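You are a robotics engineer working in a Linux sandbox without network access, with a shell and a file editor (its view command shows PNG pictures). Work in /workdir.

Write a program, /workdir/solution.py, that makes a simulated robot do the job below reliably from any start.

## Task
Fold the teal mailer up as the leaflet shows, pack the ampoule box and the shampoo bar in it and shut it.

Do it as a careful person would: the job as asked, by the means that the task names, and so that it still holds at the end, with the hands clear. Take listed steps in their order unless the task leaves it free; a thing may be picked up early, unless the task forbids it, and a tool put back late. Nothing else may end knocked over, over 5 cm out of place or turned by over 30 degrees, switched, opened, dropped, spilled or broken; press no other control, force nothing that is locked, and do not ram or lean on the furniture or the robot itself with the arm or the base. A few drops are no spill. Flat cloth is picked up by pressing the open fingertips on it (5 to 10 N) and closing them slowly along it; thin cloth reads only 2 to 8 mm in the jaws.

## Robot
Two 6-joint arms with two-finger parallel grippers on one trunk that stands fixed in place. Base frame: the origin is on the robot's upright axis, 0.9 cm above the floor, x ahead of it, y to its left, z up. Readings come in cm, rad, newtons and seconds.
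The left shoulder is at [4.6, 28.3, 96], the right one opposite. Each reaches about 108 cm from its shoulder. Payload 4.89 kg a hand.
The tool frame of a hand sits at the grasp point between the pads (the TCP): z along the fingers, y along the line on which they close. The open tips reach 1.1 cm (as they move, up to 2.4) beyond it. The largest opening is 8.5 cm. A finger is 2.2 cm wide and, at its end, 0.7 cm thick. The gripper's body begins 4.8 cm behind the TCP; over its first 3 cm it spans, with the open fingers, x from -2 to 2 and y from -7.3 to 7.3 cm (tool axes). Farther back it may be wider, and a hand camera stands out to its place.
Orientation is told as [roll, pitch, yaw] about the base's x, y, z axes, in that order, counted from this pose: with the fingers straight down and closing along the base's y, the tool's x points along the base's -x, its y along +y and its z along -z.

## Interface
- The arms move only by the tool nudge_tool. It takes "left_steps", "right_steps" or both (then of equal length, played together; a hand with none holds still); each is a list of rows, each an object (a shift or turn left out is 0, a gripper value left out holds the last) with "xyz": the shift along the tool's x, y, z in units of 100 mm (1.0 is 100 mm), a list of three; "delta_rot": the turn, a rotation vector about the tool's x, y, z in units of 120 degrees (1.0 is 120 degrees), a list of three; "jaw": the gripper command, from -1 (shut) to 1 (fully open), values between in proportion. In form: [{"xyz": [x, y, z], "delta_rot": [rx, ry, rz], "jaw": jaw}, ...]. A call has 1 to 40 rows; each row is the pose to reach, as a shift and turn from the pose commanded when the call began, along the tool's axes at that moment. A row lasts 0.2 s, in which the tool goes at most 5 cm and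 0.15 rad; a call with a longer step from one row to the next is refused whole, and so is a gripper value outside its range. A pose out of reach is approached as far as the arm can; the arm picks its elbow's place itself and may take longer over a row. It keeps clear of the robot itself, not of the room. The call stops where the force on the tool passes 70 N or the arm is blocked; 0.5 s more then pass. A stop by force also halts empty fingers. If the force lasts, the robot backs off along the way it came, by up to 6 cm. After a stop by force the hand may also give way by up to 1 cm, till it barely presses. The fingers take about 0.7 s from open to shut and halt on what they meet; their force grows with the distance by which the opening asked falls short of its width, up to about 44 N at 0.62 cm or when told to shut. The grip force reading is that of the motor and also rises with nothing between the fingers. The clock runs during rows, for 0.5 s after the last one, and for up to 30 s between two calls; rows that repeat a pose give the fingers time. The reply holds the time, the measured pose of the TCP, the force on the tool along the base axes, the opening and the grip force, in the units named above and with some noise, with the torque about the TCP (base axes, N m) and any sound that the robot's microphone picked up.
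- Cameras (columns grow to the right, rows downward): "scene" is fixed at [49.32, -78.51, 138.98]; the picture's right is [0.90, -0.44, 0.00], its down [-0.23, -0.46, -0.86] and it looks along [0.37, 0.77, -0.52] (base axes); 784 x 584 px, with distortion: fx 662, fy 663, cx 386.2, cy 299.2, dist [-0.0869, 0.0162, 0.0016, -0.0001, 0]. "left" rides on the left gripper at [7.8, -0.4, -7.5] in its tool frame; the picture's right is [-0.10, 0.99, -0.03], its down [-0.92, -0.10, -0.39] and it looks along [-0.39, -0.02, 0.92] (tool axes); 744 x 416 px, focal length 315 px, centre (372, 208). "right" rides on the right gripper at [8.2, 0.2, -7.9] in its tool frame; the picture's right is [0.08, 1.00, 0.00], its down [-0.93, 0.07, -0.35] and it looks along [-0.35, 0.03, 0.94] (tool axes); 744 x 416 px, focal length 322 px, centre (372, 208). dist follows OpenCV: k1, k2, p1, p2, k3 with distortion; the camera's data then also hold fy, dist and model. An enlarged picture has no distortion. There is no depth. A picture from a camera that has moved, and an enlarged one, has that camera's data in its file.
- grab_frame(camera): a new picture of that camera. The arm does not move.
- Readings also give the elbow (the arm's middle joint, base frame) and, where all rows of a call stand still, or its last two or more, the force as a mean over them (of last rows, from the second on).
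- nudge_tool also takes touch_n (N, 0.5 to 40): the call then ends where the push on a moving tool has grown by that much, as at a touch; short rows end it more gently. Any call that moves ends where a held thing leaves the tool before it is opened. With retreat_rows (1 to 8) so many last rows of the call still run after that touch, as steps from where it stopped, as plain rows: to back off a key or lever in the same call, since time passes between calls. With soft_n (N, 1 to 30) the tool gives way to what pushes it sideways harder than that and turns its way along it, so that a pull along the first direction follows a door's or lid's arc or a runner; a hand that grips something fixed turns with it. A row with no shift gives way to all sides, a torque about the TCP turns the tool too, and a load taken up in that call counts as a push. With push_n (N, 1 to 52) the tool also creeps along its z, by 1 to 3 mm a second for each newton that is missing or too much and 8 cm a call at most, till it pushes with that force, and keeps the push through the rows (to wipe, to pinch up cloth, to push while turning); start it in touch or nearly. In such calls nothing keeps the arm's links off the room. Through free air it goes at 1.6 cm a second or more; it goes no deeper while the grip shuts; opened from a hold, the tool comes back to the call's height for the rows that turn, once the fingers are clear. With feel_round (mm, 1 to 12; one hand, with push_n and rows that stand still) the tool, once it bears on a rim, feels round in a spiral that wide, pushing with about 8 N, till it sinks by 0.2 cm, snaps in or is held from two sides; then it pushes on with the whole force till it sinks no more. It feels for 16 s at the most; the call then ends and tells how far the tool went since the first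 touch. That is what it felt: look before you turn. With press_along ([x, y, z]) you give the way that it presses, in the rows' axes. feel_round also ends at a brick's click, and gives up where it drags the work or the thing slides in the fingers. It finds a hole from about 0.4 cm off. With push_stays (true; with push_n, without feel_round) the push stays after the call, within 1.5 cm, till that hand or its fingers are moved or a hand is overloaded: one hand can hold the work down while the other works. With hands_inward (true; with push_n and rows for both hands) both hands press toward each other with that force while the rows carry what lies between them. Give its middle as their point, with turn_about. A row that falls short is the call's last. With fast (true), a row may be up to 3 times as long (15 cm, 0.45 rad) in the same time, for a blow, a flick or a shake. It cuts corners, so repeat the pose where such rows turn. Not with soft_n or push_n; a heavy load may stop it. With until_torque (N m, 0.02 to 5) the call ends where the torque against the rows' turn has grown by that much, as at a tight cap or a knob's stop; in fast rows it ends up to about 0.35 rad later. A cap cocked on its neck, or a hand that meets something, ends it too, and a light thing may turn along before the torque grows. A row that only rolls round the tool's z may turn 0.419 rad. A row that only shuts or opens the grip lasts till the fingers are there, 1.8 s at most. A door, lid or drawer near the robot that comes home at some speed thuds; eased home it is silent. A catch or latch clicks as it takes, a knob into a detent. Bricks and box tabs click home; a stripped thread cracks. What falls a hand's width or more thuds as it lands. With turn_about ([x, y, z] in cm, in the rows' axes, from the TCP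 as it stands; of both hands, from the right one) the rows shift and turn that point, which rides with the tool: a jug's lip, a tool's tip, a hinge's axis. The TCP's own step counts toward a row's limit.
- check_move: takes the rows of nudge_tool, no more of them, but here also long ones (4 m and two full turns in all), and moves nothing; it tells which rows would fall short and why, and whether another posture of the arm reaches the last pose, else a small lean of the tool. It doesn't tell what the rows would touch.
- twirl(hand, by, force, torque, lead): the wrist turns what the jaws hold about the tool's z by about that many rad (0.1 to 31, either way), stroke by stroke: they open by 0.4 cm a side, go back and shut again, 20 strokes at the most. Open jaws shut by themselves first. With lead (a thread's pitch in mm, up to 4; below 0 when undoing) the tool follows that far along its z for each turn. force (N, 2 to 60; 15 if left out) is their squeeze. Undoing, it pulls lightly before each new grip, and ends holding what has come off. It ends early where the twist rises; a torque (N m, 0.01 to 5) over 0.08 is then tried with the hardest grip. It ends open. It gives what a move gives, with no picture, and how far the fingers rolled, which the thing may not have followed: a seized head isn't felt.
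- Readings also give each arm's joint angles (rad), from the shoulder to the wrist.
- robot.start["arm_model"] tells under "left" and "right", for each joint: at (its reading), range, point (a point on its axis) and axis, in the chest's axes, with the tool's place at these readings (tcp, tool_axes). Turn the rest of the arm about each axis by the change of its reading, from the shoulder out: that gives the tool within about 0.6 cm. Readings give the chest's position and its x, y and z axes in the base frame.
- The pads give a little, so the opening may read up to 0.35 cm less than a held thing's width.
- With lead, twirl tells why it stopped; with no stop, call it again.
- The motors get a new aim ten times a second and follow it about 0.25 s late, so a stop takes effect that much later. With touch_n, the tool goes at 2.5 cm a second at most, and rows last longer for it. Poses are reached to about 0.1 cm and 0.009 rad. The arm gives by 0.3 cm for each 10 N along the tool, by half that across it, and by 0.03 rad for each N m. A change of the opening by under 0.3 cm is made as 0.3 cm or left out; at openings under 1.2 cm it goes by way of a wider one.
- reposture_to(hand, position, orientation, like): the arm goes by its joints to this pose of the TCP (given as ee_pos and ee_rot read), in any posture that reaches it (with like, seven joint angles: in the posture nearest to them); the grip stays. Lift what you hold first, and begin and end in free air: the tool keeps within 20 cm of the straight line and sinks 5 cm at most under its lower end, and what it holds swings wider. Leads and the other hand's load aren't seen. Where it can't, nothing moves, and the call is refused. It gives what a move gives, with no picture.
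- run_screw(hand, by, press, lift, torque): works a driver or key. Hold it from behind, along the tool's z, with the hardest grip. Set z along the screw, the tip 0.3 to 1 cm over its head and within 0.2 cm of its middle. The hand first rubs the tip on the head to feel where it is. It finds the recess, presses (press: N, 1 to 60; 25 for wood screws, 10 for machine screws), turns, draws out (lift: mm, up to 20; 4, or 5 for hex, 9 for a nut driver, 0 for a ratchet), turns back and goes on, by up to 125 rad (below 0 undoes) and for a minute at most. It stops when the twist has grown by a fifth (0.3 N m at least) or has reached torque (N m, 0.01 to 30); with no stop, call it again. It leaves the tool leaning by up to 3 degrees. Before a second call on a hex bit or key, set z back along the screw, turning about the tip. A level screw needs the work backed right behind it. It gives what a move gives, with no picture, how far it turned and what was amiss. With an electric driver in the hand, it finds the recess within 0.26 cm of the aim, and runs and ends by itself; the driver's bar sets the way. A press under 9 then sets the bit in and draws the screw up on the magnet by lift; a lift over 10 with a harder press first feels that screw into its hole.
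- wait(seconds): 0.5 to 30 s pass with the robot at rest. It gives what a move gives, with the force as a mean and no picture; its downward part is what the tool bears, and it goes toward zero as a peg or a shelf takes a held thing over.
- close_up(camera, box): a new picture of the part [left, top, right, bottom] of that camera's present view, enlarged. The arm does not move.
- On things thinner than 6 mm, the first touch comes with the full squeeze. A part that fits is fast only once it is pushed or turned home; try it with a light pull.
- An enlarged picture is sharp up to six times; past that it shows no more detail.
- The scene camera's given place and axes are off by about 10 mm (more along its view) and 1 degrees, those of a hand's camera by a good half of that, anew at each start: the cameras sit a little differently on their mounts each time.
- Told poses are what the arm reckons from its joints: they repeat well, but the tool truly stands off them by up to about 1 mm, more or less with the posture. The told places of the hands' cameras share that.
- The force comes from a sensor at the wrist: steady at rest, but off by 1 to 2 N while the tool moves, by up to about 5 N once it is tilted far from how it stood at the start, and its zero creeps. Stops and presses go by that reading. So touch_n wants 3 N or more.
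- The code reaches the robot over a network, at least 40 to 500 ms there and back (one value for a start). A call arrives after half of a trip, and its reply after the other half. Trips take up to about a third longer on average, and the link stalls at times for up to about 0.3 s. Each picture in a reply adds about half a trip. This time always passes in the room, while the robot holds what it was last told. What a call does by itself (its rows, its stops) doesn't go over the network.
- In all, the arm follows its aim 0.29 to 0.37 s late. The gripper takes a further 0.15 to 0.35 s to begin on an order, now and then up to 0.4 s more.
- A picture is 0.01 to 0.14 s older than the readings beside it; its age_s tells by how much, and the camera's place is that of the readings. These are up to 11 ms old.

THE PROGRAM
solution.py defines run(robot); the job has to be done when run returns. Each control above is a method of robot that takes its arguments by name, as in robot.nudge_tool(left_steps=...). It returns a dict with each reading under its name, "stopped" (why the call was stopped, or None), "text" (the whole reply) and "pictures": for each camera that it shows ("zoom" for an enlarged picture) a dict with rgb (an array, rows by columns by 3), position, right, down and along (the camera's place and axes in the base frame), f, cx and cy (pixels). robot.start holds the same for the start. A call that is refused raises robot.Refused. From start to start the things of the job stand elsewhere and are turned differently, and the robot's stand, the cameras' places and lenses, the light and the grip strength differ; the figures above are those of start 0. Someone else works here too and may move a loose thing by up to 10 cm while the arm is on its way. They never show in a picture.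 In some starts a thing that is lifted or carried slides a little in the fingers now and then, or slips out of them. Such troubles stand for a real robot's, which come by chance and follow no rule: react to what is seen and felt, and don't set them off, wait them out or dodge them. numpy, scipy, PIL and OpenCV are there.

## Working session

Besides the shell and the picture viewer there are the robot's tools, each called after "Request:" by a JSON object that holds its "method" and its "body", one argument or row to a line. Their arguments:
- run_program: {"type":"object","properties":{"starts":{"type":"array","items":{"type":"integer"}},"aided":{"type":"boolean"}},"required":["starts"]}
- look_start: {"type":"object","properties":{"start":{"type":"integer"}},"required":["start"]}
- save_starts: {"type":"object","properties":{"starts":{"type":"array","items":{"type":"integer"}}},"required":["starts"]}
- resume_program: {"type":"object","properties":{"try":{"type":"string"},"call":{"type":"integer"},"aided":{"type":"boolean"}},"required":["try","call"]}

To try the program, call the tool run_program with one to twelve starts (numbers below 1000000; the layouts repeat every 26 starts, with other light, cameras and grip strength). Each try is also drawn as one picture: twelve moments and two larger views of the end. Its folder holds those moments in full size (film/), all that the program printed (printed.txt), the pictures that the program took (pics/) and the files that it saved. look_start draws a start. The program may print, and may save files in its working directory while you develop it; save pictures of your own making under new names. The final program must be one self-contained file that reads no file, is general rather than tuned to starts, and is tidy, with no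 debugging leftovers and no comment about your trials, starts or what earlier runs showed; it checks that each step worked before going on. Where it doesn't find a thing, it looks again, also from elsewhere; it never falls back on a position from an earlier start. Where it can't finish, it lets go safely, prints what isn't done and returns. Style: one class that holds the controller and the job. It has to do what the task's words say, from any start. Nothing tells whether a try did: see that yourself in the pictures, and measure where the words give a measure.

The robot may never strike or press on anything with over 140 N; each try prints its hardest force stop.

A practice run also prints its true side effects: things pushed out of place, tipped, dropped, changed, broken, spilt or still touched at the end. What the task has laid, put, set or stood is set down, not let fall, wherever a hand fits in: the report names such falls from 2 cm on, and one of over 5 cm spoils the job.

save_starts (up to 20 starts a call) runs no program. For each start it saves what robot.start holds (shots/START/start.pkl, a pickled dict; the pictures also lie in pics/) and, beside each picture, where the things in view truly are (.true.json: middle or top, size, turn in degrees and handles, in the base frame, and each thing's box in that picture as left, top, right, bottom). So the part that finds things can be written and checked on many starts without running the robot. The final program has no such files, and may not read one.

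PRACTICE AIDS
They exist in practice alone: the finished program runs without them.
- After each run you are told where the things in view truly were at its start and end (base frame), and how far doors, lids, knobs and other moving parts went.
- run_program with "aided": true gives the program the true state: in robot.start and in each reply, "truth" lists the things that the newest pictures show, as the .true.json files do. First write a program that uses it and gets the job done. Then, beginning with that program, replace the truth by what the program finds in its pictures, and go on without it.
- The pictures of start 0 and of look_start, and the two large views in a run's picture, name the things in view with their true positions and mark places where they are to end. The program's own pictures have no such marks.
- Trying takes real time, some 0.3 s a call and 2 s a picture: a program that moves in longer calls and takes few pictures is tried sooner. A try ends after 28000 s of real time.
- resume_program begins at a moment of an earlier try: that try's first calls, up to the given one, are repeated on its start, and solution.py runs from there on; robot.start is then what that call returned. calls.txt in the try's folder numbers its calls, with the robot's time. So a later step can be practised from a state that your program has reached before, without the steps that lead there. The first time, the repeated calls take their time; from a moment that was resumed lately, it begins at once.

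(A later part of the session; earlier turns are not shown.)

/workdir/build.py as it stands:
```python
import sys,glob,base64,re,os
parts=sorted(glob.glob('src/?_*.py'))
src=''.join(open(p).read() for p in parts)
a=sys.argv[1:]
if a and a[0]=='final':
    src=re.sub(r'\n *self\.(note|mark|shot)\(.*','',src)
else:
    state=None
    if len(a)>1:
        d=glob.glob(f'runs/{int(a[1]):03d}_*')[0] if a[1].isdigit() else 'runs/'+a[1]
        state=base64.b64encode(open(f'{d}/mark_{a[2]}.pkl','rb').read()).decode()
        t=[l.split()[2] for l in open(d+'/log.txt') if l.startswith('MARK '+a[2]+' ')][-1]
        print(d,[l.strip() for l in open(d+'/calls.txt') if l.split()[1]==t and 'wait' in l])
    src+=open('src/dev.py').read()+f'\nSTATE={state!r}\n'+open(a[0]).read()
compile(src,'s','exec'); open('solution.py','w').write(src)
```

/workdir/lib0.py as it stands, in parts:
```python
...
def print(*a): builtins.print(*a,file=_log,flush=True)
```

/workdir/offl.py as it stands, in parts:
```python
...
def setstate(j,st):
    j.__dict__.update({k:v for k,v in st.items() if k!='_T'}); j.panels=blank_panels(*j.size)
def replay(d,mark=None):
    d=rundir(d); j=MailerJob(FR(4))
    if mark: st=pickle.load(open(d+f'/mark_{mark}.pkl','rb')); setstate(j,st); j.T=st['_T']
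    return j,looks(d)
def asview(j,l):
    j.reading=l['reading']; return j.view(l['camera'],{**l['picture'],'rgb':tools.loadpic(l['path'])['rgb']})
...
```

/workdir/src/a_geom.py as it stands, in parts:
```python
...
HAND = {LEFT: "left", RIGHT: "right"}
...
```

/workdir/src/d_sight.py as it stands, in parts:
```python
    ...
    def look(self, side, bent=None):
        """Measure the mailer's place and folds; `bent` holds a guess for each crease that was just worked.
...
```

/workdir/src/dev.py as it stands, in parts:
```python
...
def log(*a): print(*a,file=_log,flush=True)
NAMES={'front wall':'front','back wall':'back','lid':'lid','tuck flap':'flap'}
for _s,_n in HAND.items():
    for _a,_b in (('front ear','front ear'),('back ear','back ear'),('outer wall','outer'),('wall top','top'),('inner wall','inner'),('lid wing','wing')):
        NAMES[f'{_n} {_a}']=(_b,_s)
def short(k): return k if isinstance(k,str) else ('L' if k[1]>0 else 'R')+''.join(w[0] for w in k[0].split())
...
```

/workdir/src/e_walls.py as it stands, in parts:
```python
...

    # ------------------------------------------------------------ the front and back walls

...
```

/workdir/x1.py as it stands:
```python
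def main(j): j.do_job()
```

```bash
cd /workdir && cat src/f_sides.py src/g_lid.py; cat offl.py
```

```text
    # ------------------------------------------------------------ the side walls

    def strip_edge(self, side):
        length, _, height = self.size
        return np.array([-0.4, side * (length / 2 + 2 * height + 0.44), 0])

    def roll_pose(self, side, outer, top, inner, inside, outside):
        """The pose and opening that put one finger tip on the inner wall and one on the outer, so far from their rim."""
        length, _, height = self.size
        folds = strip_folds(side, outer, top, inner)
        on_inner = apply(self.panel(("inner", side), folds), (-0.5, side * (length / 2 + height + 0.68 + inside), -CARD / 2))
        on_outer = apply(self.panel(("outer", side), folds), (-0.5, side * (length / 2 + height - outside), -CARD / 2))
        chord = on_outer - on_inner
        opening = np.linalg.norm(chord)
        axes = turn(X, -side * min(50, np.degrees(np.arctan2(-chord[2], side * chord[1])))) @ tool_axes(0.1 * X - Z, -X)
        return tip_pose(on_inner + side * axes[:, 1] * opening / 2, axes, opening), opening

    def seat_pose(self, side, gap, rise=0.0, lean=0.0):
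        """The fingers astride the double wall, pitched so that the palm's edge is just over its rim."""
        length, _, height = self.size
        tip = np.array([2.0, side * (length / 2 + CARD / 2 - gap / 2), max(height - 4.6, 2.4) + rise])
        return tip_pose(tip, turn(X, -side * lean) @ tool_axes(0.53 * X - Z, -X))

    def raise_side(self, side, force):
        """Lift a side strip by its edge and push its outer wall up against the ears."""
        inner, edge = ("inner", side), self.strip_edge(side)
        stages = [(0, 59, 1.2, 5), (2, 60, 1.4, 18), (12, 58, 1.6, 25), (35, 52, 2.0, 25), (60, 48, 2.4, 22), (92, 45, 2.6, 15)]
        path = [self.flank_pose(inner, edge, strip_folds(side, outer, 0.35 * roll, 0.65 * roll), overlap, lean)
                for outer, roll, overlap, lean in between(stages, 3)]
        if apply(self.panel(inner), edge)[2] < 2:
            self.lift_edge(side, inner, edge, self.size[2], force, 58)
        else:
            path[0] = self.flank_pose(inner, edge, {}, 1.2, 30)
            self.travel(side, self.base @ pose(2 * side * Y) @ path[0], opening=0.0)
        self.work(side, *path, step=1.2, rest=10)
        self.note("raised")
        self.work(side, *path[:8:-1], pose(3 * side * Y + Z) @ path[8])
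        self.look(side, strip_folds(side, 48, 15, 10))

    def roll_side(self, side):
        """Roll the inner wall over the ears, between the open finger tips."""
        stages = [(25, 15, 10, 4.0, 2.0), (50, 30, 20, 3.8, 2.0), (75, 50, 25, 3.6, 2.0), (91, 62, 28, 3.2, 2.2),
                  (91, 80, 40, 3.0, 2.8), (90, 85, 65, 4.6, 4.4)]
        curled = (self.folds["top", side] + self.folds["inner", side]) / 2 - 5
        for number, stage in enumerate(np.maximum(between(stages, 2), (0, curled, curled, 0, 0))):
            goal, opening = self.roll_pose(side, *stage)
            if number == 0:
                self.travel(side, self.base @ goal, opening=opening)
            else:
                self.work(side, goal, opening=opening, step=0.8, rest=1)
        self.note("rolled")

    def seat_side(self, side):
        """Pinch the double wall together and press its rim with the palm; True if the tabs click."""
        self.clicks = 0
        for opening, rise, lean in ((3.2, 0, -2), (2.2, 0, 0), (1.3, 0.1, 5), (0, 0.2, 9), (0, 0.3, 12), (0, 0.2, 5), (0, 0, 0)):
            goal = self.seat_pose(side, max(self.opening(side) - 0.5, opening, 0.95), rise, lean)
            self.work(side, goal, opening=opening, step=0.5, swing=3, rest=4)
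        self.note("pinched %.2f" % self.opening(side))
        for opening, force in ((0.0, 48), (1.05, 44), (2.0, 44)) if 0.6 < self.opening(side) < 1.5 else ():
            self.grip(side, opening)
            self.press(side, 8, 2)
            self.press(side, force, 3)
            self.note("seated %s %s" % (self.clicks, apply(np.linalg.inv(self.base) @ self.tool(side), TIP * Z).round(2)))
        self.move(side, self.shifted(side, 0.8 * Z), step=0.4, opening=3.0 if self.clicks else 6.0, rest=3)
        self.move(side, backed(self.aim[side], 8))
        return self.clicks > 0

    def fold_side(self, side, attempt):
        """Stand a side's outer wall up, roll the inner wall over and lock its tabs in the bottom."""
        outer, seat = ("outer", side), self.seat_pose(side, 1.0)
        poses = [self.edge_pose(outer, self.strip_edge(side)), self.roll_pose(side, 25, 15, 10, 4.0, 2.0)[0],
                 self.roll_pose(side, 90, 85, 65, 4.6, 4.4)[0], seat, backed(seat, 8)]
        self.prepare(side, poses, *self.bottom_hold(-side), inside=[(-3, side * self.size[0] / 2, 0)])
        if self.folds.get(outer, 0) < 30:
            self.raise_side(side, 13 + 2 * attempt)
        if self.folds[outer] < 30:
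            return False
        self.roll_side(side)
        folds = strip_folds(side, 90, 90, 90) if self.seat_side(side) else strip_folds(side, 52, 50, 50)
        self.folds.update(folds)
        self.step_back(side)
        self.look(side, {} if self.clicks else folds)
        if self.folds[outer] > 84 - 6 * bool(self.clicks):
            self.locked.update({(name, side): 90 for name in ("outer", "top", "inner", "front ear", "back ear")}, front=88.5, back=88.5)
            self.folds.update(self.locked)
        return outer in self.locked

    # ------------------------------------------------------------ the lid

    def footprint(self):
        length, width, _ = self.size
        return [(x * (width / 2 + 1.2), y * (length / 2 + 1.2), 0) for x in (-1, 1) for y in (-1, 1)]

    def wing_push_pose(self, side, fold, gap=0.0):
        length, width, height = self.size
        place = self.panel(("wing", side), {("wing", side): fold})
        point = apply(place, (1.07 * width + height, side * (length / 2 + height - 3.4), -CARD / 2 - gap))
        swing = turn(Z, side * np.interp(fold, (0, 60, 165), (-20, 10, 60)))
        return pushing_pose(point, -place[:3, 2], swing @ tool_axes(-Z - side * Y, -X))

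    def fold_wing(self, side, attempt):
        """Push a wing almost flat on the lid, so that it springs back to a right angle."""
        wing = "wing", side
        start = self.folds.get(wing, 0)
        first = self.wing_push_pose(side, start, 1.5)
        path = [self.wing_push_pose(side, fold) for fold in sweep(start, 168 + 4 * attempt, 8)]
        self.prepare(side, [backed(first, 8), first, *path[::-4]], *self.rim_hold(-side), inside=self.footprint())
        self.push_through(side, [backed(first, 4), first], path, 5, 13)
        self.move(side, backed(self.aim[side], 3))
        self.folds[wing] = 90
        self.step_back(side)
        self.look(side, {wing: 90, "lid": self.folds["lid"]})
        return self.folds[wing] > 83 - attempt and self.bears(-side)

    def crease_flap(self, side, attempt):
        """Take the flap from above and bend it forward while the lid leans back, out of the packing's way."""
        _, width, height = self.size
        hold = tip_pose(np.array([1.5 * width + 2 * height - 4.2, side * 1.5, 0]), tool_axes(-X, side * Y))
        stages = [(self.folds["lid"], self.folds["flap"]), (-30, 62), (-60 - 5 * attempt, 125), (-31, 72)]
        path = [self.panel("flap", {"lid": lid, "flap": flap}) @ hold for lid, flap in between(stages, 8)]
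        before, release = backed(path[0], 6), backed(path[-1], 6)
        self.prepare(side, [before, *path[::4], release], *self.rim_hold(-side), inside=self.footprint())
        self.pinch(side, before, path[0], 4.0)
        self.work(side, *path[:17], step=1.5, swing=5)
        self.wait(5)
        self.note("bent")
        self.work(side, *path[17:], step=1.5, swing=5)
        self.folds.update(lid=-31, flap=72)
        self.grip(side, 3.0)
        self.work(side, release)
        self.step_back(side)
        self.look(side, {"lid": -31, "flap": 72})
        return self.folds["flap"] > 55 and self.folds["lid"] < -22

    def wedge_pose(self, side, lid, flap, on_lid, tilt, opening=None):
        """The pose and opening that put one finger tip on the lid and, unless the opening is given, the other on the flap."""
        _, width, height = self.size
        lid, flap = (self.panel(name, {"lid": lid, "flap": flap}) for name in ("lid", "flap"))
        crease = np.array([1.5 * width + height - 0.35, side * 2.5, -CARD / 2])
        back, across = apply(lid, crease - on_lid * X), turn(Y, -tilt) @ -X
        depth = (back - apply(flap, crease)) @ flap[:3, 2]
        opening = opening or depth / max(-across @ flap[:3, 2], depth / FULL_OPENING)
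        return tip_pose(back + across * opening / 2, tool_axes(np.cross(across, Y), side * Y), opening), opening

    def shut_lid(self, side, attempt):
        """Swing the lid down with one finger while the other steers the flap inside the front wall, and press it home."""
        _, width, height = self.size
        for wing in HAND:
            if self.folds["lid"] < 10 and self.folds["wing", wing] < 80 + 3 * attempt and not self.fold_wing(wing, attempt):
                return False
        tucked = np.degrees(np.arccos((height - 2.0) / (width - 0.35))) + 5
        swing = [(min(self.folds["lid"] - 10, 30), 60, 1.2, -12), (44, 45, 1.5, -12), (45, 52, 1.8, -12), (45, 80, 2.8, -5),
                 (46, 105, 3.8, 2), (48, 120, 4.2, 8), (tucked - 7, 116, 4.2, 15), (tucked, 105, 4.2, 16)]
        press = [(tucked + 2, 12, 5.3), (tucked + 4, 8, 6.0), (tucked + 7, 4, 6.5), (tucked / 2 + 47, 0, 6.5), (87, 0, 6.5)]
        stages = [self.wedge_pose(side, *stage) for stage in [*between(swing[:2], 4)[:-1], *between(swing[1:], 2)]]
        stages += [self.wedge_pose(side, lid, 90, 3.8, tilt, opening) for lid, tilt, opening in press]
        self.prepare(side, [goal for goal, _ in stages[::3]], *self.rim_hold(-side, -0.1), inside=self.footprint())
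        self.travel(side, self.base @ backed(stages[0][0], 3), opening=stages[0][1])
        for goal, opening in stages:
            self.work(side, goal, opening=opening, step=0.8, swing=4, rest=1)
            self.note("wedge")
            if np.linalg.norm(self.read(side, "force")) > 18:
                self.move(side, backed(self.aim[side], 8), step=0.8, opening=opening + 1)
                raise RuntimeError("the lid is caught on its way down")
        self.press(side, 14 + 3 * attempt, 5)
        self.note("pressed")
        self.move(side, backed(self.aim[side], 5), backed(self.aim[side], 14), step=0.5)
        self.folds.update(lid=90, flap=90)
        self.step_back(side)
        self.step_back(-side)
        self.wait(4)
        views = self.look(side, {"lid": 90})
        self.folds["lid"] = max(range(91, -40, -3), key=lambda lid: self.cover(views, self.base, {"lid": lid}) + 0.3 * lid)
        return self.folds["lid"] > 86
import numpy as np, pickle, glob
src=''.join(open(p).read() for p in sorted(glob.glob('src/?_*.py')))
src=src.replace("    return joints if inside.all() else None","    global LASTQ; LASTQ=joints\n    return joints if inside.all() else None")
exec(src)
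import tools
class FR:
    Refused=KeyError
    def __init__(s,n): s.start=tools.start(n)
def job(n):
    j=MailerJob(FR(n)); T=tools.truth(n); m=T['teal mailer']
    j.size=np.array([m['size'][0],m['size'][1],m['size'][1]*.62]); j.panels=blank_panels(*j.size)
    j.base=pose(m['centre'],turn(Z,m['yaw']+90)); return j
def marked(run,name,n=4):
    j=job(n); st=pickle.load(open(glob.glob(f'runs/{run:03d}_*')[0]+f'/mark_{name}.pkl','rb')); st.pop('chain',None)
    j.__dict__.update(st); j.panels=blank_panels(*j.size); return j
def gaps(j,t,opening=0,folds=None,lim=1.0):
    po=panel_poses(j.panels,j.base,{**j.folds,**(folds or {})}); o={}
    for n,p in j.panels.items():
        g=hand_gap(t,opening,apply(po[n],panel_points(p[3],.3))).min()-CARD/2
        if g<lim: o[n]=round(g,1)
    g=np.mgrid[-25:25:.7,-25:25:.7].reshape(2,-1).T+t[:2,3]; g=np.c_[g,np.full(len(g),j.base[2,3]-CARD/2)]
    g=hand_gap(t,opening,g).min()
    if g<lim: o['table']=round(g,1)
    return {k:float(v) for k,v in o.items()}

def draw(j,views,path='view/m.png',cols=3,w=620):
    ims=[]
    for v in views:
        im=(255*(v.rgb/255)**.7).astype(np.uint8); im[v.hidden>0,0]=110; im=im[...,::-1].copy()
        po=panel_poses(j.panels,j.base,j.folds)
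        for n,p in j.panels.items():
            q=ahead_of(v,apply(po[n],p[3]))
            if len(q): cv2.polylines(im,[np.int32(project(v,q)*16)],True,(0,255,255),1,cv2.LINE_AA,4)
        for m in getattr(j,'matches',[]):
            if m.view is v:
                for p in m.pixels: cv2.circle(im,tuple(np.int32(p*16)),20,(0,0,255),-1,cv2.LINE_AA,4)
        ims.append(cv2.resize(im,(w,int(w*im.shape[0]/im.shape[1])),interpolation=cv2.INTER_AREA))
    rows=[]
    for i in range(0,len(ims),cols):
        h=max(m.shape[0] for m in ims[i:i+cols]); r=np.hstack([np.pad(m,((0,h-m.shape[0]),(0,0),(0,0))) for m in ims[i:i+cols]]); rows.append(np.pad(r,((0,0),(0,w*cols-r.shape[1]),(0,0))))
    cv2.imwrite(path,np.vstack(rows))
def heading(B): return np.degrees(np.arctan2(B[1,0],B[0,0]))

def looks(d):
    out=[]; f=open(d+'/looks.pkl','rb')
    pics=[p for p in sorted(glob.glob(d+'/pics/*.png'),key=lambda p:int(p.split('/')[-1].split('_')[0])) if not p.split('/')[-1].startswith('000_')]
    try:
        while 1: out.append(pickle.load(f))
    except EOFError: pass
    if out and 'zoom' not in out[0]: pics=[p for p in pics if not p.endswith('zoom.png')]
    for l,p in zip(out,pics): l['path']=p
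    return out
def rundir(r): return glob.glob(f'runs/{r:03d}_*')[0] if isinstance(r,int) else 'runs/'+r
def setstate(j,st):
    j.__dict__.update({k:v for k,v in st.items() if k!='_T'}); j.panels=blank_panels(*j.size)
def replay(d,mark=None):
    d=rundir(d); j=MailerJob(FR(4))
    if mark: st=pickle.load(open(d+f'/mark_{mark}.pkl','rb')); setstate(j,st); j.T=st['_T']
    return j,looks(d)
def asview(j,l):
    j.reading=l['reading']; return j.view(l['camera'],{**l['picture'],'rgb':tools.loadpic(l['path'])['rgb']})
class Got(Exception): pass
def needs_of(j,step,*a):
    def f(needs,inside=(),outside=()): raise Got(needs,inside,outside)
    j.arrange=f
    try: step(*a,0)
    except Got as g: return g.args
    finally: del j.arrange
```

```bash
cd /workdir && cat src/h_pack.py; cat sm; ls runs | tail -20
```

```text
    # ------------------------------------------------------------ finding the goods

    def close_view(self, view, point):
        """An enlarged view of what lies within ten cm of a point."""
        whole = np.array(view.rgb.shape[1::-1])
        half = whole * min(0.5, 10 * view.focal[1] / whole[1] / abs((point - view.frame[:3, 3]) @ view.frame[:3, 2]))
        middle = np.clip(project(view, point), half, whole - half)
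        box = np.int32([middle - half, middle + half]).ravel().tolist()
        return self.view(view.camera, self.robot.close_up(camera=view.camera, box=box)["pictures"]["zoom"])

    def sightings(self, name):
        """Each thing on the bench that looks like this one, with the hands looking from ever new places."""
        colour, size = GOODS[name]
        for side, along in ((None, 0), (RIGHT, -30), (LEFT, 0), (RIGHT, -60), (LEFT, 30)):
            if side:
                self.step_back(-side)
                self.aim_camera(side, self.base[:3, 3] + self.bench[:3, :3] @ (4, along, 0), 42)
            for view in map(self.view, CAMERAS):
                for pixel in blobs((colour(view.tint) > 0) & (view.hidden == 0), 12):
                    spot = on_level(view, pixel, self.bench[2, 3] + 1.7)
                    if self.depth(spot) > -2 and min(self.span(arm, spot) for arm in HAND) < 112:
                        block = find_block(self.close_view(view, spot), colour, size, spot)
                        self.note("sight %s %s %.2f" % (view.camera, spot.round(), block.share))
                        if block.share > 0.6:
                            yield block

    def give_way(self, side, block):
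        """Take a hand out of the other one's way to a block."""
        if side * (block.place - self.base)[:3, 3] @ self.bench[:3, 1] > self.size[0] / 2:
            self.park(side)
        else:
            self.step_back(side)

    def measure(self, side, block, range_):
        """Fit a block to two views of a hand's camera, and note the coloured things that stand around it."""
        middle = block.place[:3, 3]
        across = np.cross(Z, self.homeward(side, middle))
        cells = middle + np.mgrid[-14:15, -14:15, -1:7].reshape(3, -1).T
        closes, coloured = [], True
        self.give_way(-side, block)
        for way in (-side, side):
            view = self.view_from(side, middle + 7 * way * across, range_)
            closes.append(self.close_view(view, middle))
            tint = sample(view.tint, project(view, cells))
            coloured &= np.array([brown(tint), green(tint)]).reshape(2, -1, 8) > 0
        cells = cells[(coloured & coloured[..., :2].any(axis=-1, keepdims=True)).any(axis=0).ravel()]
        block = fit_block(closes, block, np.r_[2, 2, 1, 5, 5, 15, 0.06 * block.size])
        block.neighbours = cells[block_gap(block.place, block.size * (1, 1, 9), cells) > 1.2]
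        self.note("measured", block=block)
        return block

    def find_goods(self, name):
        for block in self.sightings(name):
            side = min(HAND, key=lambda arm: self.span(arm, block.place[:3, 3]) + 6 * arm)
            near_mailer = distance(block.place, self.base) < 18
            block = self.measure(side, block, 38 if near_mailer or side == LEFT else 27)
            if block.share > 0.55:
                return block
        raise RuntimeError(f"the {name} isn't in sight")

    def lies_inside(self, block):
        """Whether a block is in the mailer and out of the way of the lid, its flap and its wings."""
        length, width, height = self.size
        x, y, z = apply(np.linalg.inv(self.base), np.vstack(block_faces(block.place, block.size))).T
        return bool(((x > 0.5 - width / 2) & (x < width / 2 + 0.5) & (np.abs(y) < length / 2 - 1.1) & (z < height - 0.2)).all())

    # ------------------------------------------------------------ packing

    def grips(self, block, attempt):
        """For each arm that reaches a block, its most upright grip with room for the hand; the better one first."""
        size, opening = block.size, block.size[1] + 2
        tall = self.clutter[self.clutter[:, 2] > self.bench[2, 3] + LOW_THINGS + 0.5]
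        tall = tall[block_gap(block.place, size * (1, 1, 9), tall) > 3]
        points = np.vstack([tall, block.neighbours, apply(self.base, self.card_points())])
        rated = []
        for side, end, roll, lean in itertools.product(HAND, (1, -1), (0, 180), range(0 if self.packed else 10, 46, 5)):
            grip = SimpleNamespace(side=side, end=end, roll=roll, lean=lean)
            goal = block.place @ grip_pose(size, grip, lean)
            if self.reaches(side, [goal, backed(goal, 6), pose(2 * Z) @ goal, pose(2 * Z) @ backed(goal, 6)], 0.7):
                room = min(self.clearance(t, opening, points) for t in (pose(0.3 * Z) @ goal, backed(goal, 3)))
                rated.append((lean + 8 * side + roll / 30 - 40 * min(room, 1.0) + 3 * attempt * end * (-1) ** attempt, grip))
        if not rated:
            raise RuntimeError("it lies out of reach")
        best = {}
        for rating, grip in sorted(rated, key=lambda pair: pair[0]):
            self.note("grip %.0f %s" % (rating, list(vars(grip).values()))) if grip.side not in best else 0
            best.setdefault(grip.side, grip)
        return list(best.values())

    def laying_path(self, size, grip):
        """Poses in the mailer's frame from above it until a block's low end lands, and on until the block lies flat."""
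        ground = CARD / 2 + sum(self.packed.values())
        heading = 90 * grip.side * grip.end + grip.roll
        arc = [level_pose(0.1, 0, ground + size[2] / 2, heading) @ grip_pose(size, grip, 0, pitch) for pitch in sweep(grip.lean, 0, 2)]
        over_rim = self.size[2] + 2.5 - ground
        return [pose(over_rim * Z - 2.5 * X) @ arc[0], pose((over_rim - 3.5) * Z - X) @ arc[0], pose(1.8 * Z) @ arc[0], *arc]

    def pick_up(self, block, grip):
        """Take a block with a light grip; False if it is no longer where it was seen."""
        side, width = grip.side, block.size[1]
        hold = grip_pose(block.size, grip, grip.lean)
        self.give_way(-side, block)
        self.travel(side, block.place @ backed(hold, 6), opening=width + 2)
        block = fit_block([self.view(HAND[side])], block, (1, 1, 0, 0, 0, 10, 0, 0, 0))
        self.note("before", block=block)
        if block.share < 0.5:
            return False
        goal = block.place @ hold
        if not self.follow(side, [backed(goal, 4), goal], step=0.4, touch_n=6):
            raise RuntimeError("the fingers met something on their way down")
        for opening in np.arange(width + 0.3, width - 1.2, -0.32):
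            self.grip(side, opening)
            if self.read(side, "grasp_force") > 10:
                break
        else:
            raise RuntimeError("it isn't between the fingers")
        self.note("gripped %.2f %.0f" % (self.opening(side), self.read(side, "grasp_force")))
        self.load = SimpleNamespace(side=side, place=np.linalg.inv(hold), size=block.size, taken_at=goal)
        self.move(side, pose(2 * Z) @ goal, pose(2 * Z) @ backed(goal, 6), step=1.0)
        return True

    def set_down(self, side, path):
        """Lower the load along a path until it or the hand rests on something, and let go."""
        self.follow(side, [*path, pose(-0.5 * Z) @ path[-1]], step=0.12, touch_n=5)
        self.note("down", block=SimpleNamespace(place=self.tool(side) @ self.load.place, size=self.load.size, share=0))
        self.load = None
        self.move(side, pose(0.15 * Z) @ self.aim[side], opening=self.opening(side) + 0.7, rest=5)
        self.move(side, pose(7 * Z) @ self.aim[side], step=1.0)

    def make_way(self, block, grip):
        """Put the mailer where this hand can lay a block in it, and out of the way of the arm that fetches the block."""
        chain, path = self.chain[grip.side], self.laying_path(block.size, grip)
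        goal = block.place @ grip_pose(block.size, grip, grip.lean)
        arm = cKDTree(arm_spine(chain, arm_inverse(chain, goal)))

        def margin(card):
            return min(arm.query(card)[0].min() - 6, hand_gap(goal, block.size[1] + 2, card).min() - 1)

        if (np.abs(apply(np.linalg.inv(self.base), block.place[:3, 3])[1::-1]) < self.size[:2] / 2 + 1).all():
            return self.reaches(grip.side, self.base @ np.array(path))
        self.clutter = np.vstack([self.clutter, *(panel_points(face, 1.0) for face in block_faces(block.place, block.size))])
        return self.arrange({grip.side: [path[0], path[-1]]}, self.footprint(), margin=margin)

    def lay_in(self, block, grip):
        """Lay the load in the middle of the mailer, on whatever is in it already, and see where it has ended up."""
        side, path = grip.side, self.laying_path(block.size, grip)
        self.approach(side, path[0])
        self.work(side, *path[:3], step=1.0)
        self.set_down(side, self.base @ np.array(path[3:]))
        self.work(side, path[0])
        self.look(side)
        block.place = self.base @ path[-1] @ np.linalg.inv(grip_pose(block.size, grip, 0))
        return self.measure(side, block, 38)

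    def pass_on(self, block, grip):
        """Move a block to a free part of the bench where the other hand can take it."""
        side, hold = grip.side, grip_pose(block.size, grip, grip.lean)
        points = np.vstack([self.clutter, block.neighbours, apply(self.base, self.card_points())])
        middle, heading = block.place[:3, 3], np.degrees(np.arctan2(block.place[1, 0], block.place[0, 0]))
        for x, y, angle in sorted(np.mgrid[-24:11:2, -30:31:2, -40:41:20].reshape(3, -1).T, key=lambda shift: np.linalg.norm(shift * (1, 1, 0.1))):
            place = level_pose(middle[0] + x, middle[1] + y, self.bench[2, 3] + block.size[2] / 2, heading + angle)
            others = [place @ grip_pose(block.size, SimpleNamespace(end=end, roll=0, lean=10), 10) for end in (1, -1)]
            if (self.depth(place[:3, 3]) > 8 and self.reaches(side, [place @ hold, pose(8 * Z) @ place @ hold], 1)
                    and block_gap(place, block.size, points).min() > 3 and self.clearance(pose(Z) @ place @ hold, 5.0, points) > 1
                    and any(self.reaches(-side, [t], 3) and self.clearance(pose(Z) @ t, 7.0, points) > 1.3 for t in others)):
                self.note("pass on %d %d %d" % (x, y, angle))
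                if self.pick_up(block, grip):
                    self.travel(side, pose(3 * Z) @ place @ hold)
                    self.set_down(side, [place @ hold])
                return
        raise RuntimeError("neither hand can bring it to the mailer")

    def pack(self, name, attempt):
        block = self.find_goods(name)
        if not self.lies_inside(block):
            grips = self.grips(block, attempt)
            grip = next((grip for grip in grips if self.make_way(block, grip)), None)
            if grip is None:
                self.pass_on(block, grips[0])
            elif self.pick_up(block, grip):
                block = self.lay_in(block, grip)
        if block.share > 0.4 and self.lies_inside(block):
            self.packed[name] = block.size[2]
        return name in self.packed
#!/bin/bash
# short log: drop looks, marks, wedges
cd /workdir; for d in $(ls -d runs/$1*); do echo "## $d"; grep -v -E "look (0\.[789]|1\.0)|MARK| wedge " $d/log.txt | sed -E 's/ #[0-9]+//; s/ \|~? e\(-?0\.[012][0-9],-?0\.[012][0-9],-?0\.0[0-9],-?0\.[0-9]\)//; s/\b0\././g; s/ +/ /g' | cut -c1-${2:-150}; done
045_start37
046_start26
046_start30
046_start31
046_start32
046_start33
046_start36
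046_start37
046_start51
047_start34
047_start38
047_start39
047_start40
047_start41
047_start43
047_start44
047_start45
048_start38
049_start38
050_start38
```

```bash
cd /workdir && cat x2.py; ./sm 050_start38 170 | head -c 3000; ls -la --time-style=full-iso src/*.py runs/050_start38/log.txt | awk '{print $6,$7,$9}'
```

```text
def main(j):
    def push_through(side, entry, path, seconds, back):
        j.travel(side, j.base @ entry[0], opening=0.0); j.note('entry')
        j.work(side, *entry,*path, step=1.5)
        for i in range(12):
            j.wait(1); j.note('w %s %s %s'%(j.read(side,'force').round(1),j.read(1,'moment').round(2),apply(np.linalg.inv(j.base)@j.tool(1),2.2*Z).round(2)),1)
    j.push_through=push_through
    j.fold_wing(RIGHT,0)
## runs/050_start38
757 entry L[-1,3,34]o4.3 | e(-.03,.12,.10,-.3)
765 w [-1.2 -2.8 1.1] [-.49 .4 -.19] [-1.73 10.55 6.64] L[-1,3,33]o4.3 | e(-.03,.12,.10,-.3) lid=-4(-0) Ri=86(90) Rw=165
767 w [-1.2 -2.7 1. ] [-.52 .38 -.19] [-1.71 10.54 6.64] L[-1,3,33]o4.3 | e(-.03,.12,.10,-.3)
769 w [-1.4 -3.1 .9] [-.5 .38 -.17] [-1.71 10.54 6.64] L[-1,3,34]o4.3 R[-1,-3,1]o0.0 | e(-.03,.12,.10,-.3)
771 w [-1.2 -2.6 .9] [-.54 .38 -.17] [-1.71 10.54 6.64] L[-1,3,33]o4.3 | e(-.03,.12,.10,-.3)
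773 w [-1.1 -2.6 .9] [-.54 .41 -.16] [-1.71 10.54 6.64] L[0,3,33]o4.3 | e(-.03,.12,.10,-.3)
775 w [-1.2 -2.7 .8] [-.52 .41 -.17] [-1.71 10.54 6.64] L[0,3,33]o4.3 | e(-.03,.12,.10,-.3)
777 w [-1.3 -2.7 .7] [-.49 .37 -.14] [-1.71 10.54 6.64] L[-1,3,33]o4.3 | e(-.03,.12,.10,-.3)
779 w [-1.1 -2.7 .7] [-.53 .4 -.15] [-1.7 10.54 6.64] L[0,3,33]o4.3 | e(-.03,.12,.10,-.3)
781 w [-1.1 -2.9 .8] [-.55 .39 -.16] [-1.7 10.54 6.64] L[0,3,33]o4.3 | e(-.03,.12,.10,-.3)
783 w [-1.1 -2.8 .8] [-.5 .37 -.15] [-1.7 10.54 6.64] L[0,2,33]o4.3 | e(-.03,.12,.10,-.3)
785 w [-1.1 -2.7 .8] [-.48 .37 -.16] [-1.7 10.54 6.63] L[0,2,33]o4.3 | e(-.03,.12,.10,-.3)
787 w [-1.1 -2.8 .9] [-.52 .35 -.16] [-1.7 10.54 6.63] L[0,3,33]o4.3 | e(-.03,.12,.10,-.3) Rw=164
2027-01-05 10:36:19.408937130 runs/050_start38/log.txt
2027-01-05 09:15:41.302818634 src/a_geom.py
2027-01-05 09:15:41.301310713 src/b_vision.py
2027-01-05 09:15:41.301999844 src/c_motion.py
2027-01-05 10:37:43.821366251 src/d_sight.py
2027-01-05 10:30:04.812921330 src/dev.py
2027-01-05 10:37:43.820246251 src/e_walls.py
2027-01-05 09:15:41.301709554 src/f_sides.py
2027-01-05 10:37:43.820837851 src/g_lid.py
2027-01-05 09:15:41.303418785 src/h_pack.py
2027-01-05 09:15:41.302945034 src/i_run.py
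```

```bash
cd /workdir && cat > t_look.py <<'EOF'
"""python3 t_look.py dir... : replay every look that follows a wing push and compare with the truth"""
from offl import *
import sys,time
NAMES={'front wall':'front','back wall':'back','lid':'lid','tuck flap':'flap'}
for _s,_n in HAND.items():
    for _a,_b in (('front ear','front ear'),('back ear','back ear'),('outer wall','outer'),('wall top','top'),('inner wall','inner'),('lid wing','wing')):
        NAMES[f'{_n} {_a}']=(_b,_s)
for d in sys.argv[1:]:
    j,L=replay(d); j.note=lambda *a,**k:0
    for i in range(len(L)-3):
        l=L[i]
        if l['camera']!='scene' or l.get('zoom') or L[i+1]['camera']!='left' or L[i+2]['camera']!='right': continue
        f=l['state']['folds']
        for s in (1,-1):
            if f.get(('wing',s))==90:
                setstate(j,l['state']); j.folds=dict(f)
                vs={x['camera']:asview(j,x) for x in L[i:i+3]}
                j.view=lambda c:vs[c]
                t=time.time(); j.look(s,{('wing',s):90,'lid':f['lid']}); del j.view
                T={}
                for x in L[i:i+3]: T.update(x['T'])
                print(d,round(l['reading']['time']),s,' '.join(f"{n}={T[n]['now']:.0f}({j.folds[k]:.0f})" for n,k in NAMES.items() if n in T and k not in j.locked),'%.1fs'%(time.time()-t))
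EOF
timeout 500 python3 t_look.py 047_start38 047_start34 047_start39 047_start40 047_start41 2>&1 | head -c 4000
```

```text
Traceback (most recent call last):
  File "/workdir/t_look.py", line 22, in <module>
    print(d,round(l['reading']['time']),s,' '.join(f"{n}={T[n]['now']:.0f}({j.folds[k]:.0f})" for n,k in NAMES.items() if n in T and k not in j.locked),'%.1fs'%(time.time()-t))
                                          ~~~~~~~~^^^^^^^^^^^^^^^^^^^^^^^^^^^^^^^^^^^^^^^^^^^^^^^^^^^^^^^^^^^^^^^^^^^^^^^^^^^^^^^^^^^^^^^^^^^^^^^^^^^^^
  File "/workdir/t_look.py", line 22, in <genexpr>
    print(d,round(l['reading']['time']),s,' '.join(f"{n}={T[n]['now']:.0f}({j.folds[k]:.0f})" for n,k in NAMES.items() if n in T and k not in j.locked),'%.1fs'%(time.time()-t))
                                                                            ~~~~~~~^^^
KeyError: ('wing', -1)
```

```bash
cd /workdir && sed -i 's/({j.folds\[k\]:.0f})/({j.folds.get(k,0):.0f})/' t_look.py && timeout 550 python3 t_look.py 047_start38 047_start34 047_start39 047_start40 047_start41 047_start43 047_start44 047_start45 2>&1 | sed 's/ lid wing/w/g; s/tuck //g' | head -c 4000
```

```text
047_start38 733 1 lid=-1(-0) flap=-0(2) leftw=95(105) rightw=-2(0) 0.7s
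047_start38 783 -1 lid=-1(3) flap=-0(-4) leftw=95(105) rightw=71(70) 0.8s
047_start34 687 1 lid=-1(0) flap=-0(0) leftw=94(98) rightw=-2(0) 0.7s
047_start34 750 -1 lid=-2(1) flap=-0(-1) leftw=93(95) rightw=95(93) 0.8s
047_start39 734 1 lid=-2(1) flap=0(-12) leftw=90(95) rightw=-2(0) 0.8s
047_start39 759 1 lid=-2(-2) flap=0(-1) leftw=95(106) rightw=-2(0) 0.7s
047_start39 824 -1 lid=-1(-2) flap=0(-2) leftw=94(106) rightw=90(89) 0.8s
047_start40 715 1 lid=-2(1) flap=0(-0) leftw=98(88) rightw=-2(0) 0.7s
047_start40 760 -1 lid=-1(1) leftw=97(89) rightw=94(102) 0.8s
047_start41 722 1 lid=-2(-0) flap=-0(-1) leftw=88(81) rightw=-2(0) 0.7s
047_start41 749 1 lid=-2(-0) flap=-0(-1) leftw=95(89) rightw=-2(0) 0.8s
047_start41 817 -1 lid=-1(-0) flap=-0(-1) leftw=94(88) rightw=89(90) 0.9s
047_start43 798 1 lid=-2(1) flap=-0(0) leftw=96(94) rightw=-2(0) 0.8s
047_start43 871 -1 lid=-1(1) flap=-0(0) leftw=95(96) rightw=94(90) 0.7s
047_start44 702 1 lid=-1(-0) flap=0(-0) leftw=89(86) rightw=-2(0) 0.8s
047_start44 764 -1 lid=-1(1) flap=0(-3) leftw=89(89) rightw=88(105) 0.7s
047_start45 732 1 lid=-1(2) flap=-0(0) leftw=97(94) rightw=-2(0) 0.7s
047_start45 778 -1 lid=-1(1) leftw=97(94) rightw=92(92) 0.7s
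```

```bash
cd /workdir && python3 build.py x1.py && wc -l solution.py
```

```text
1885 solution.py
```

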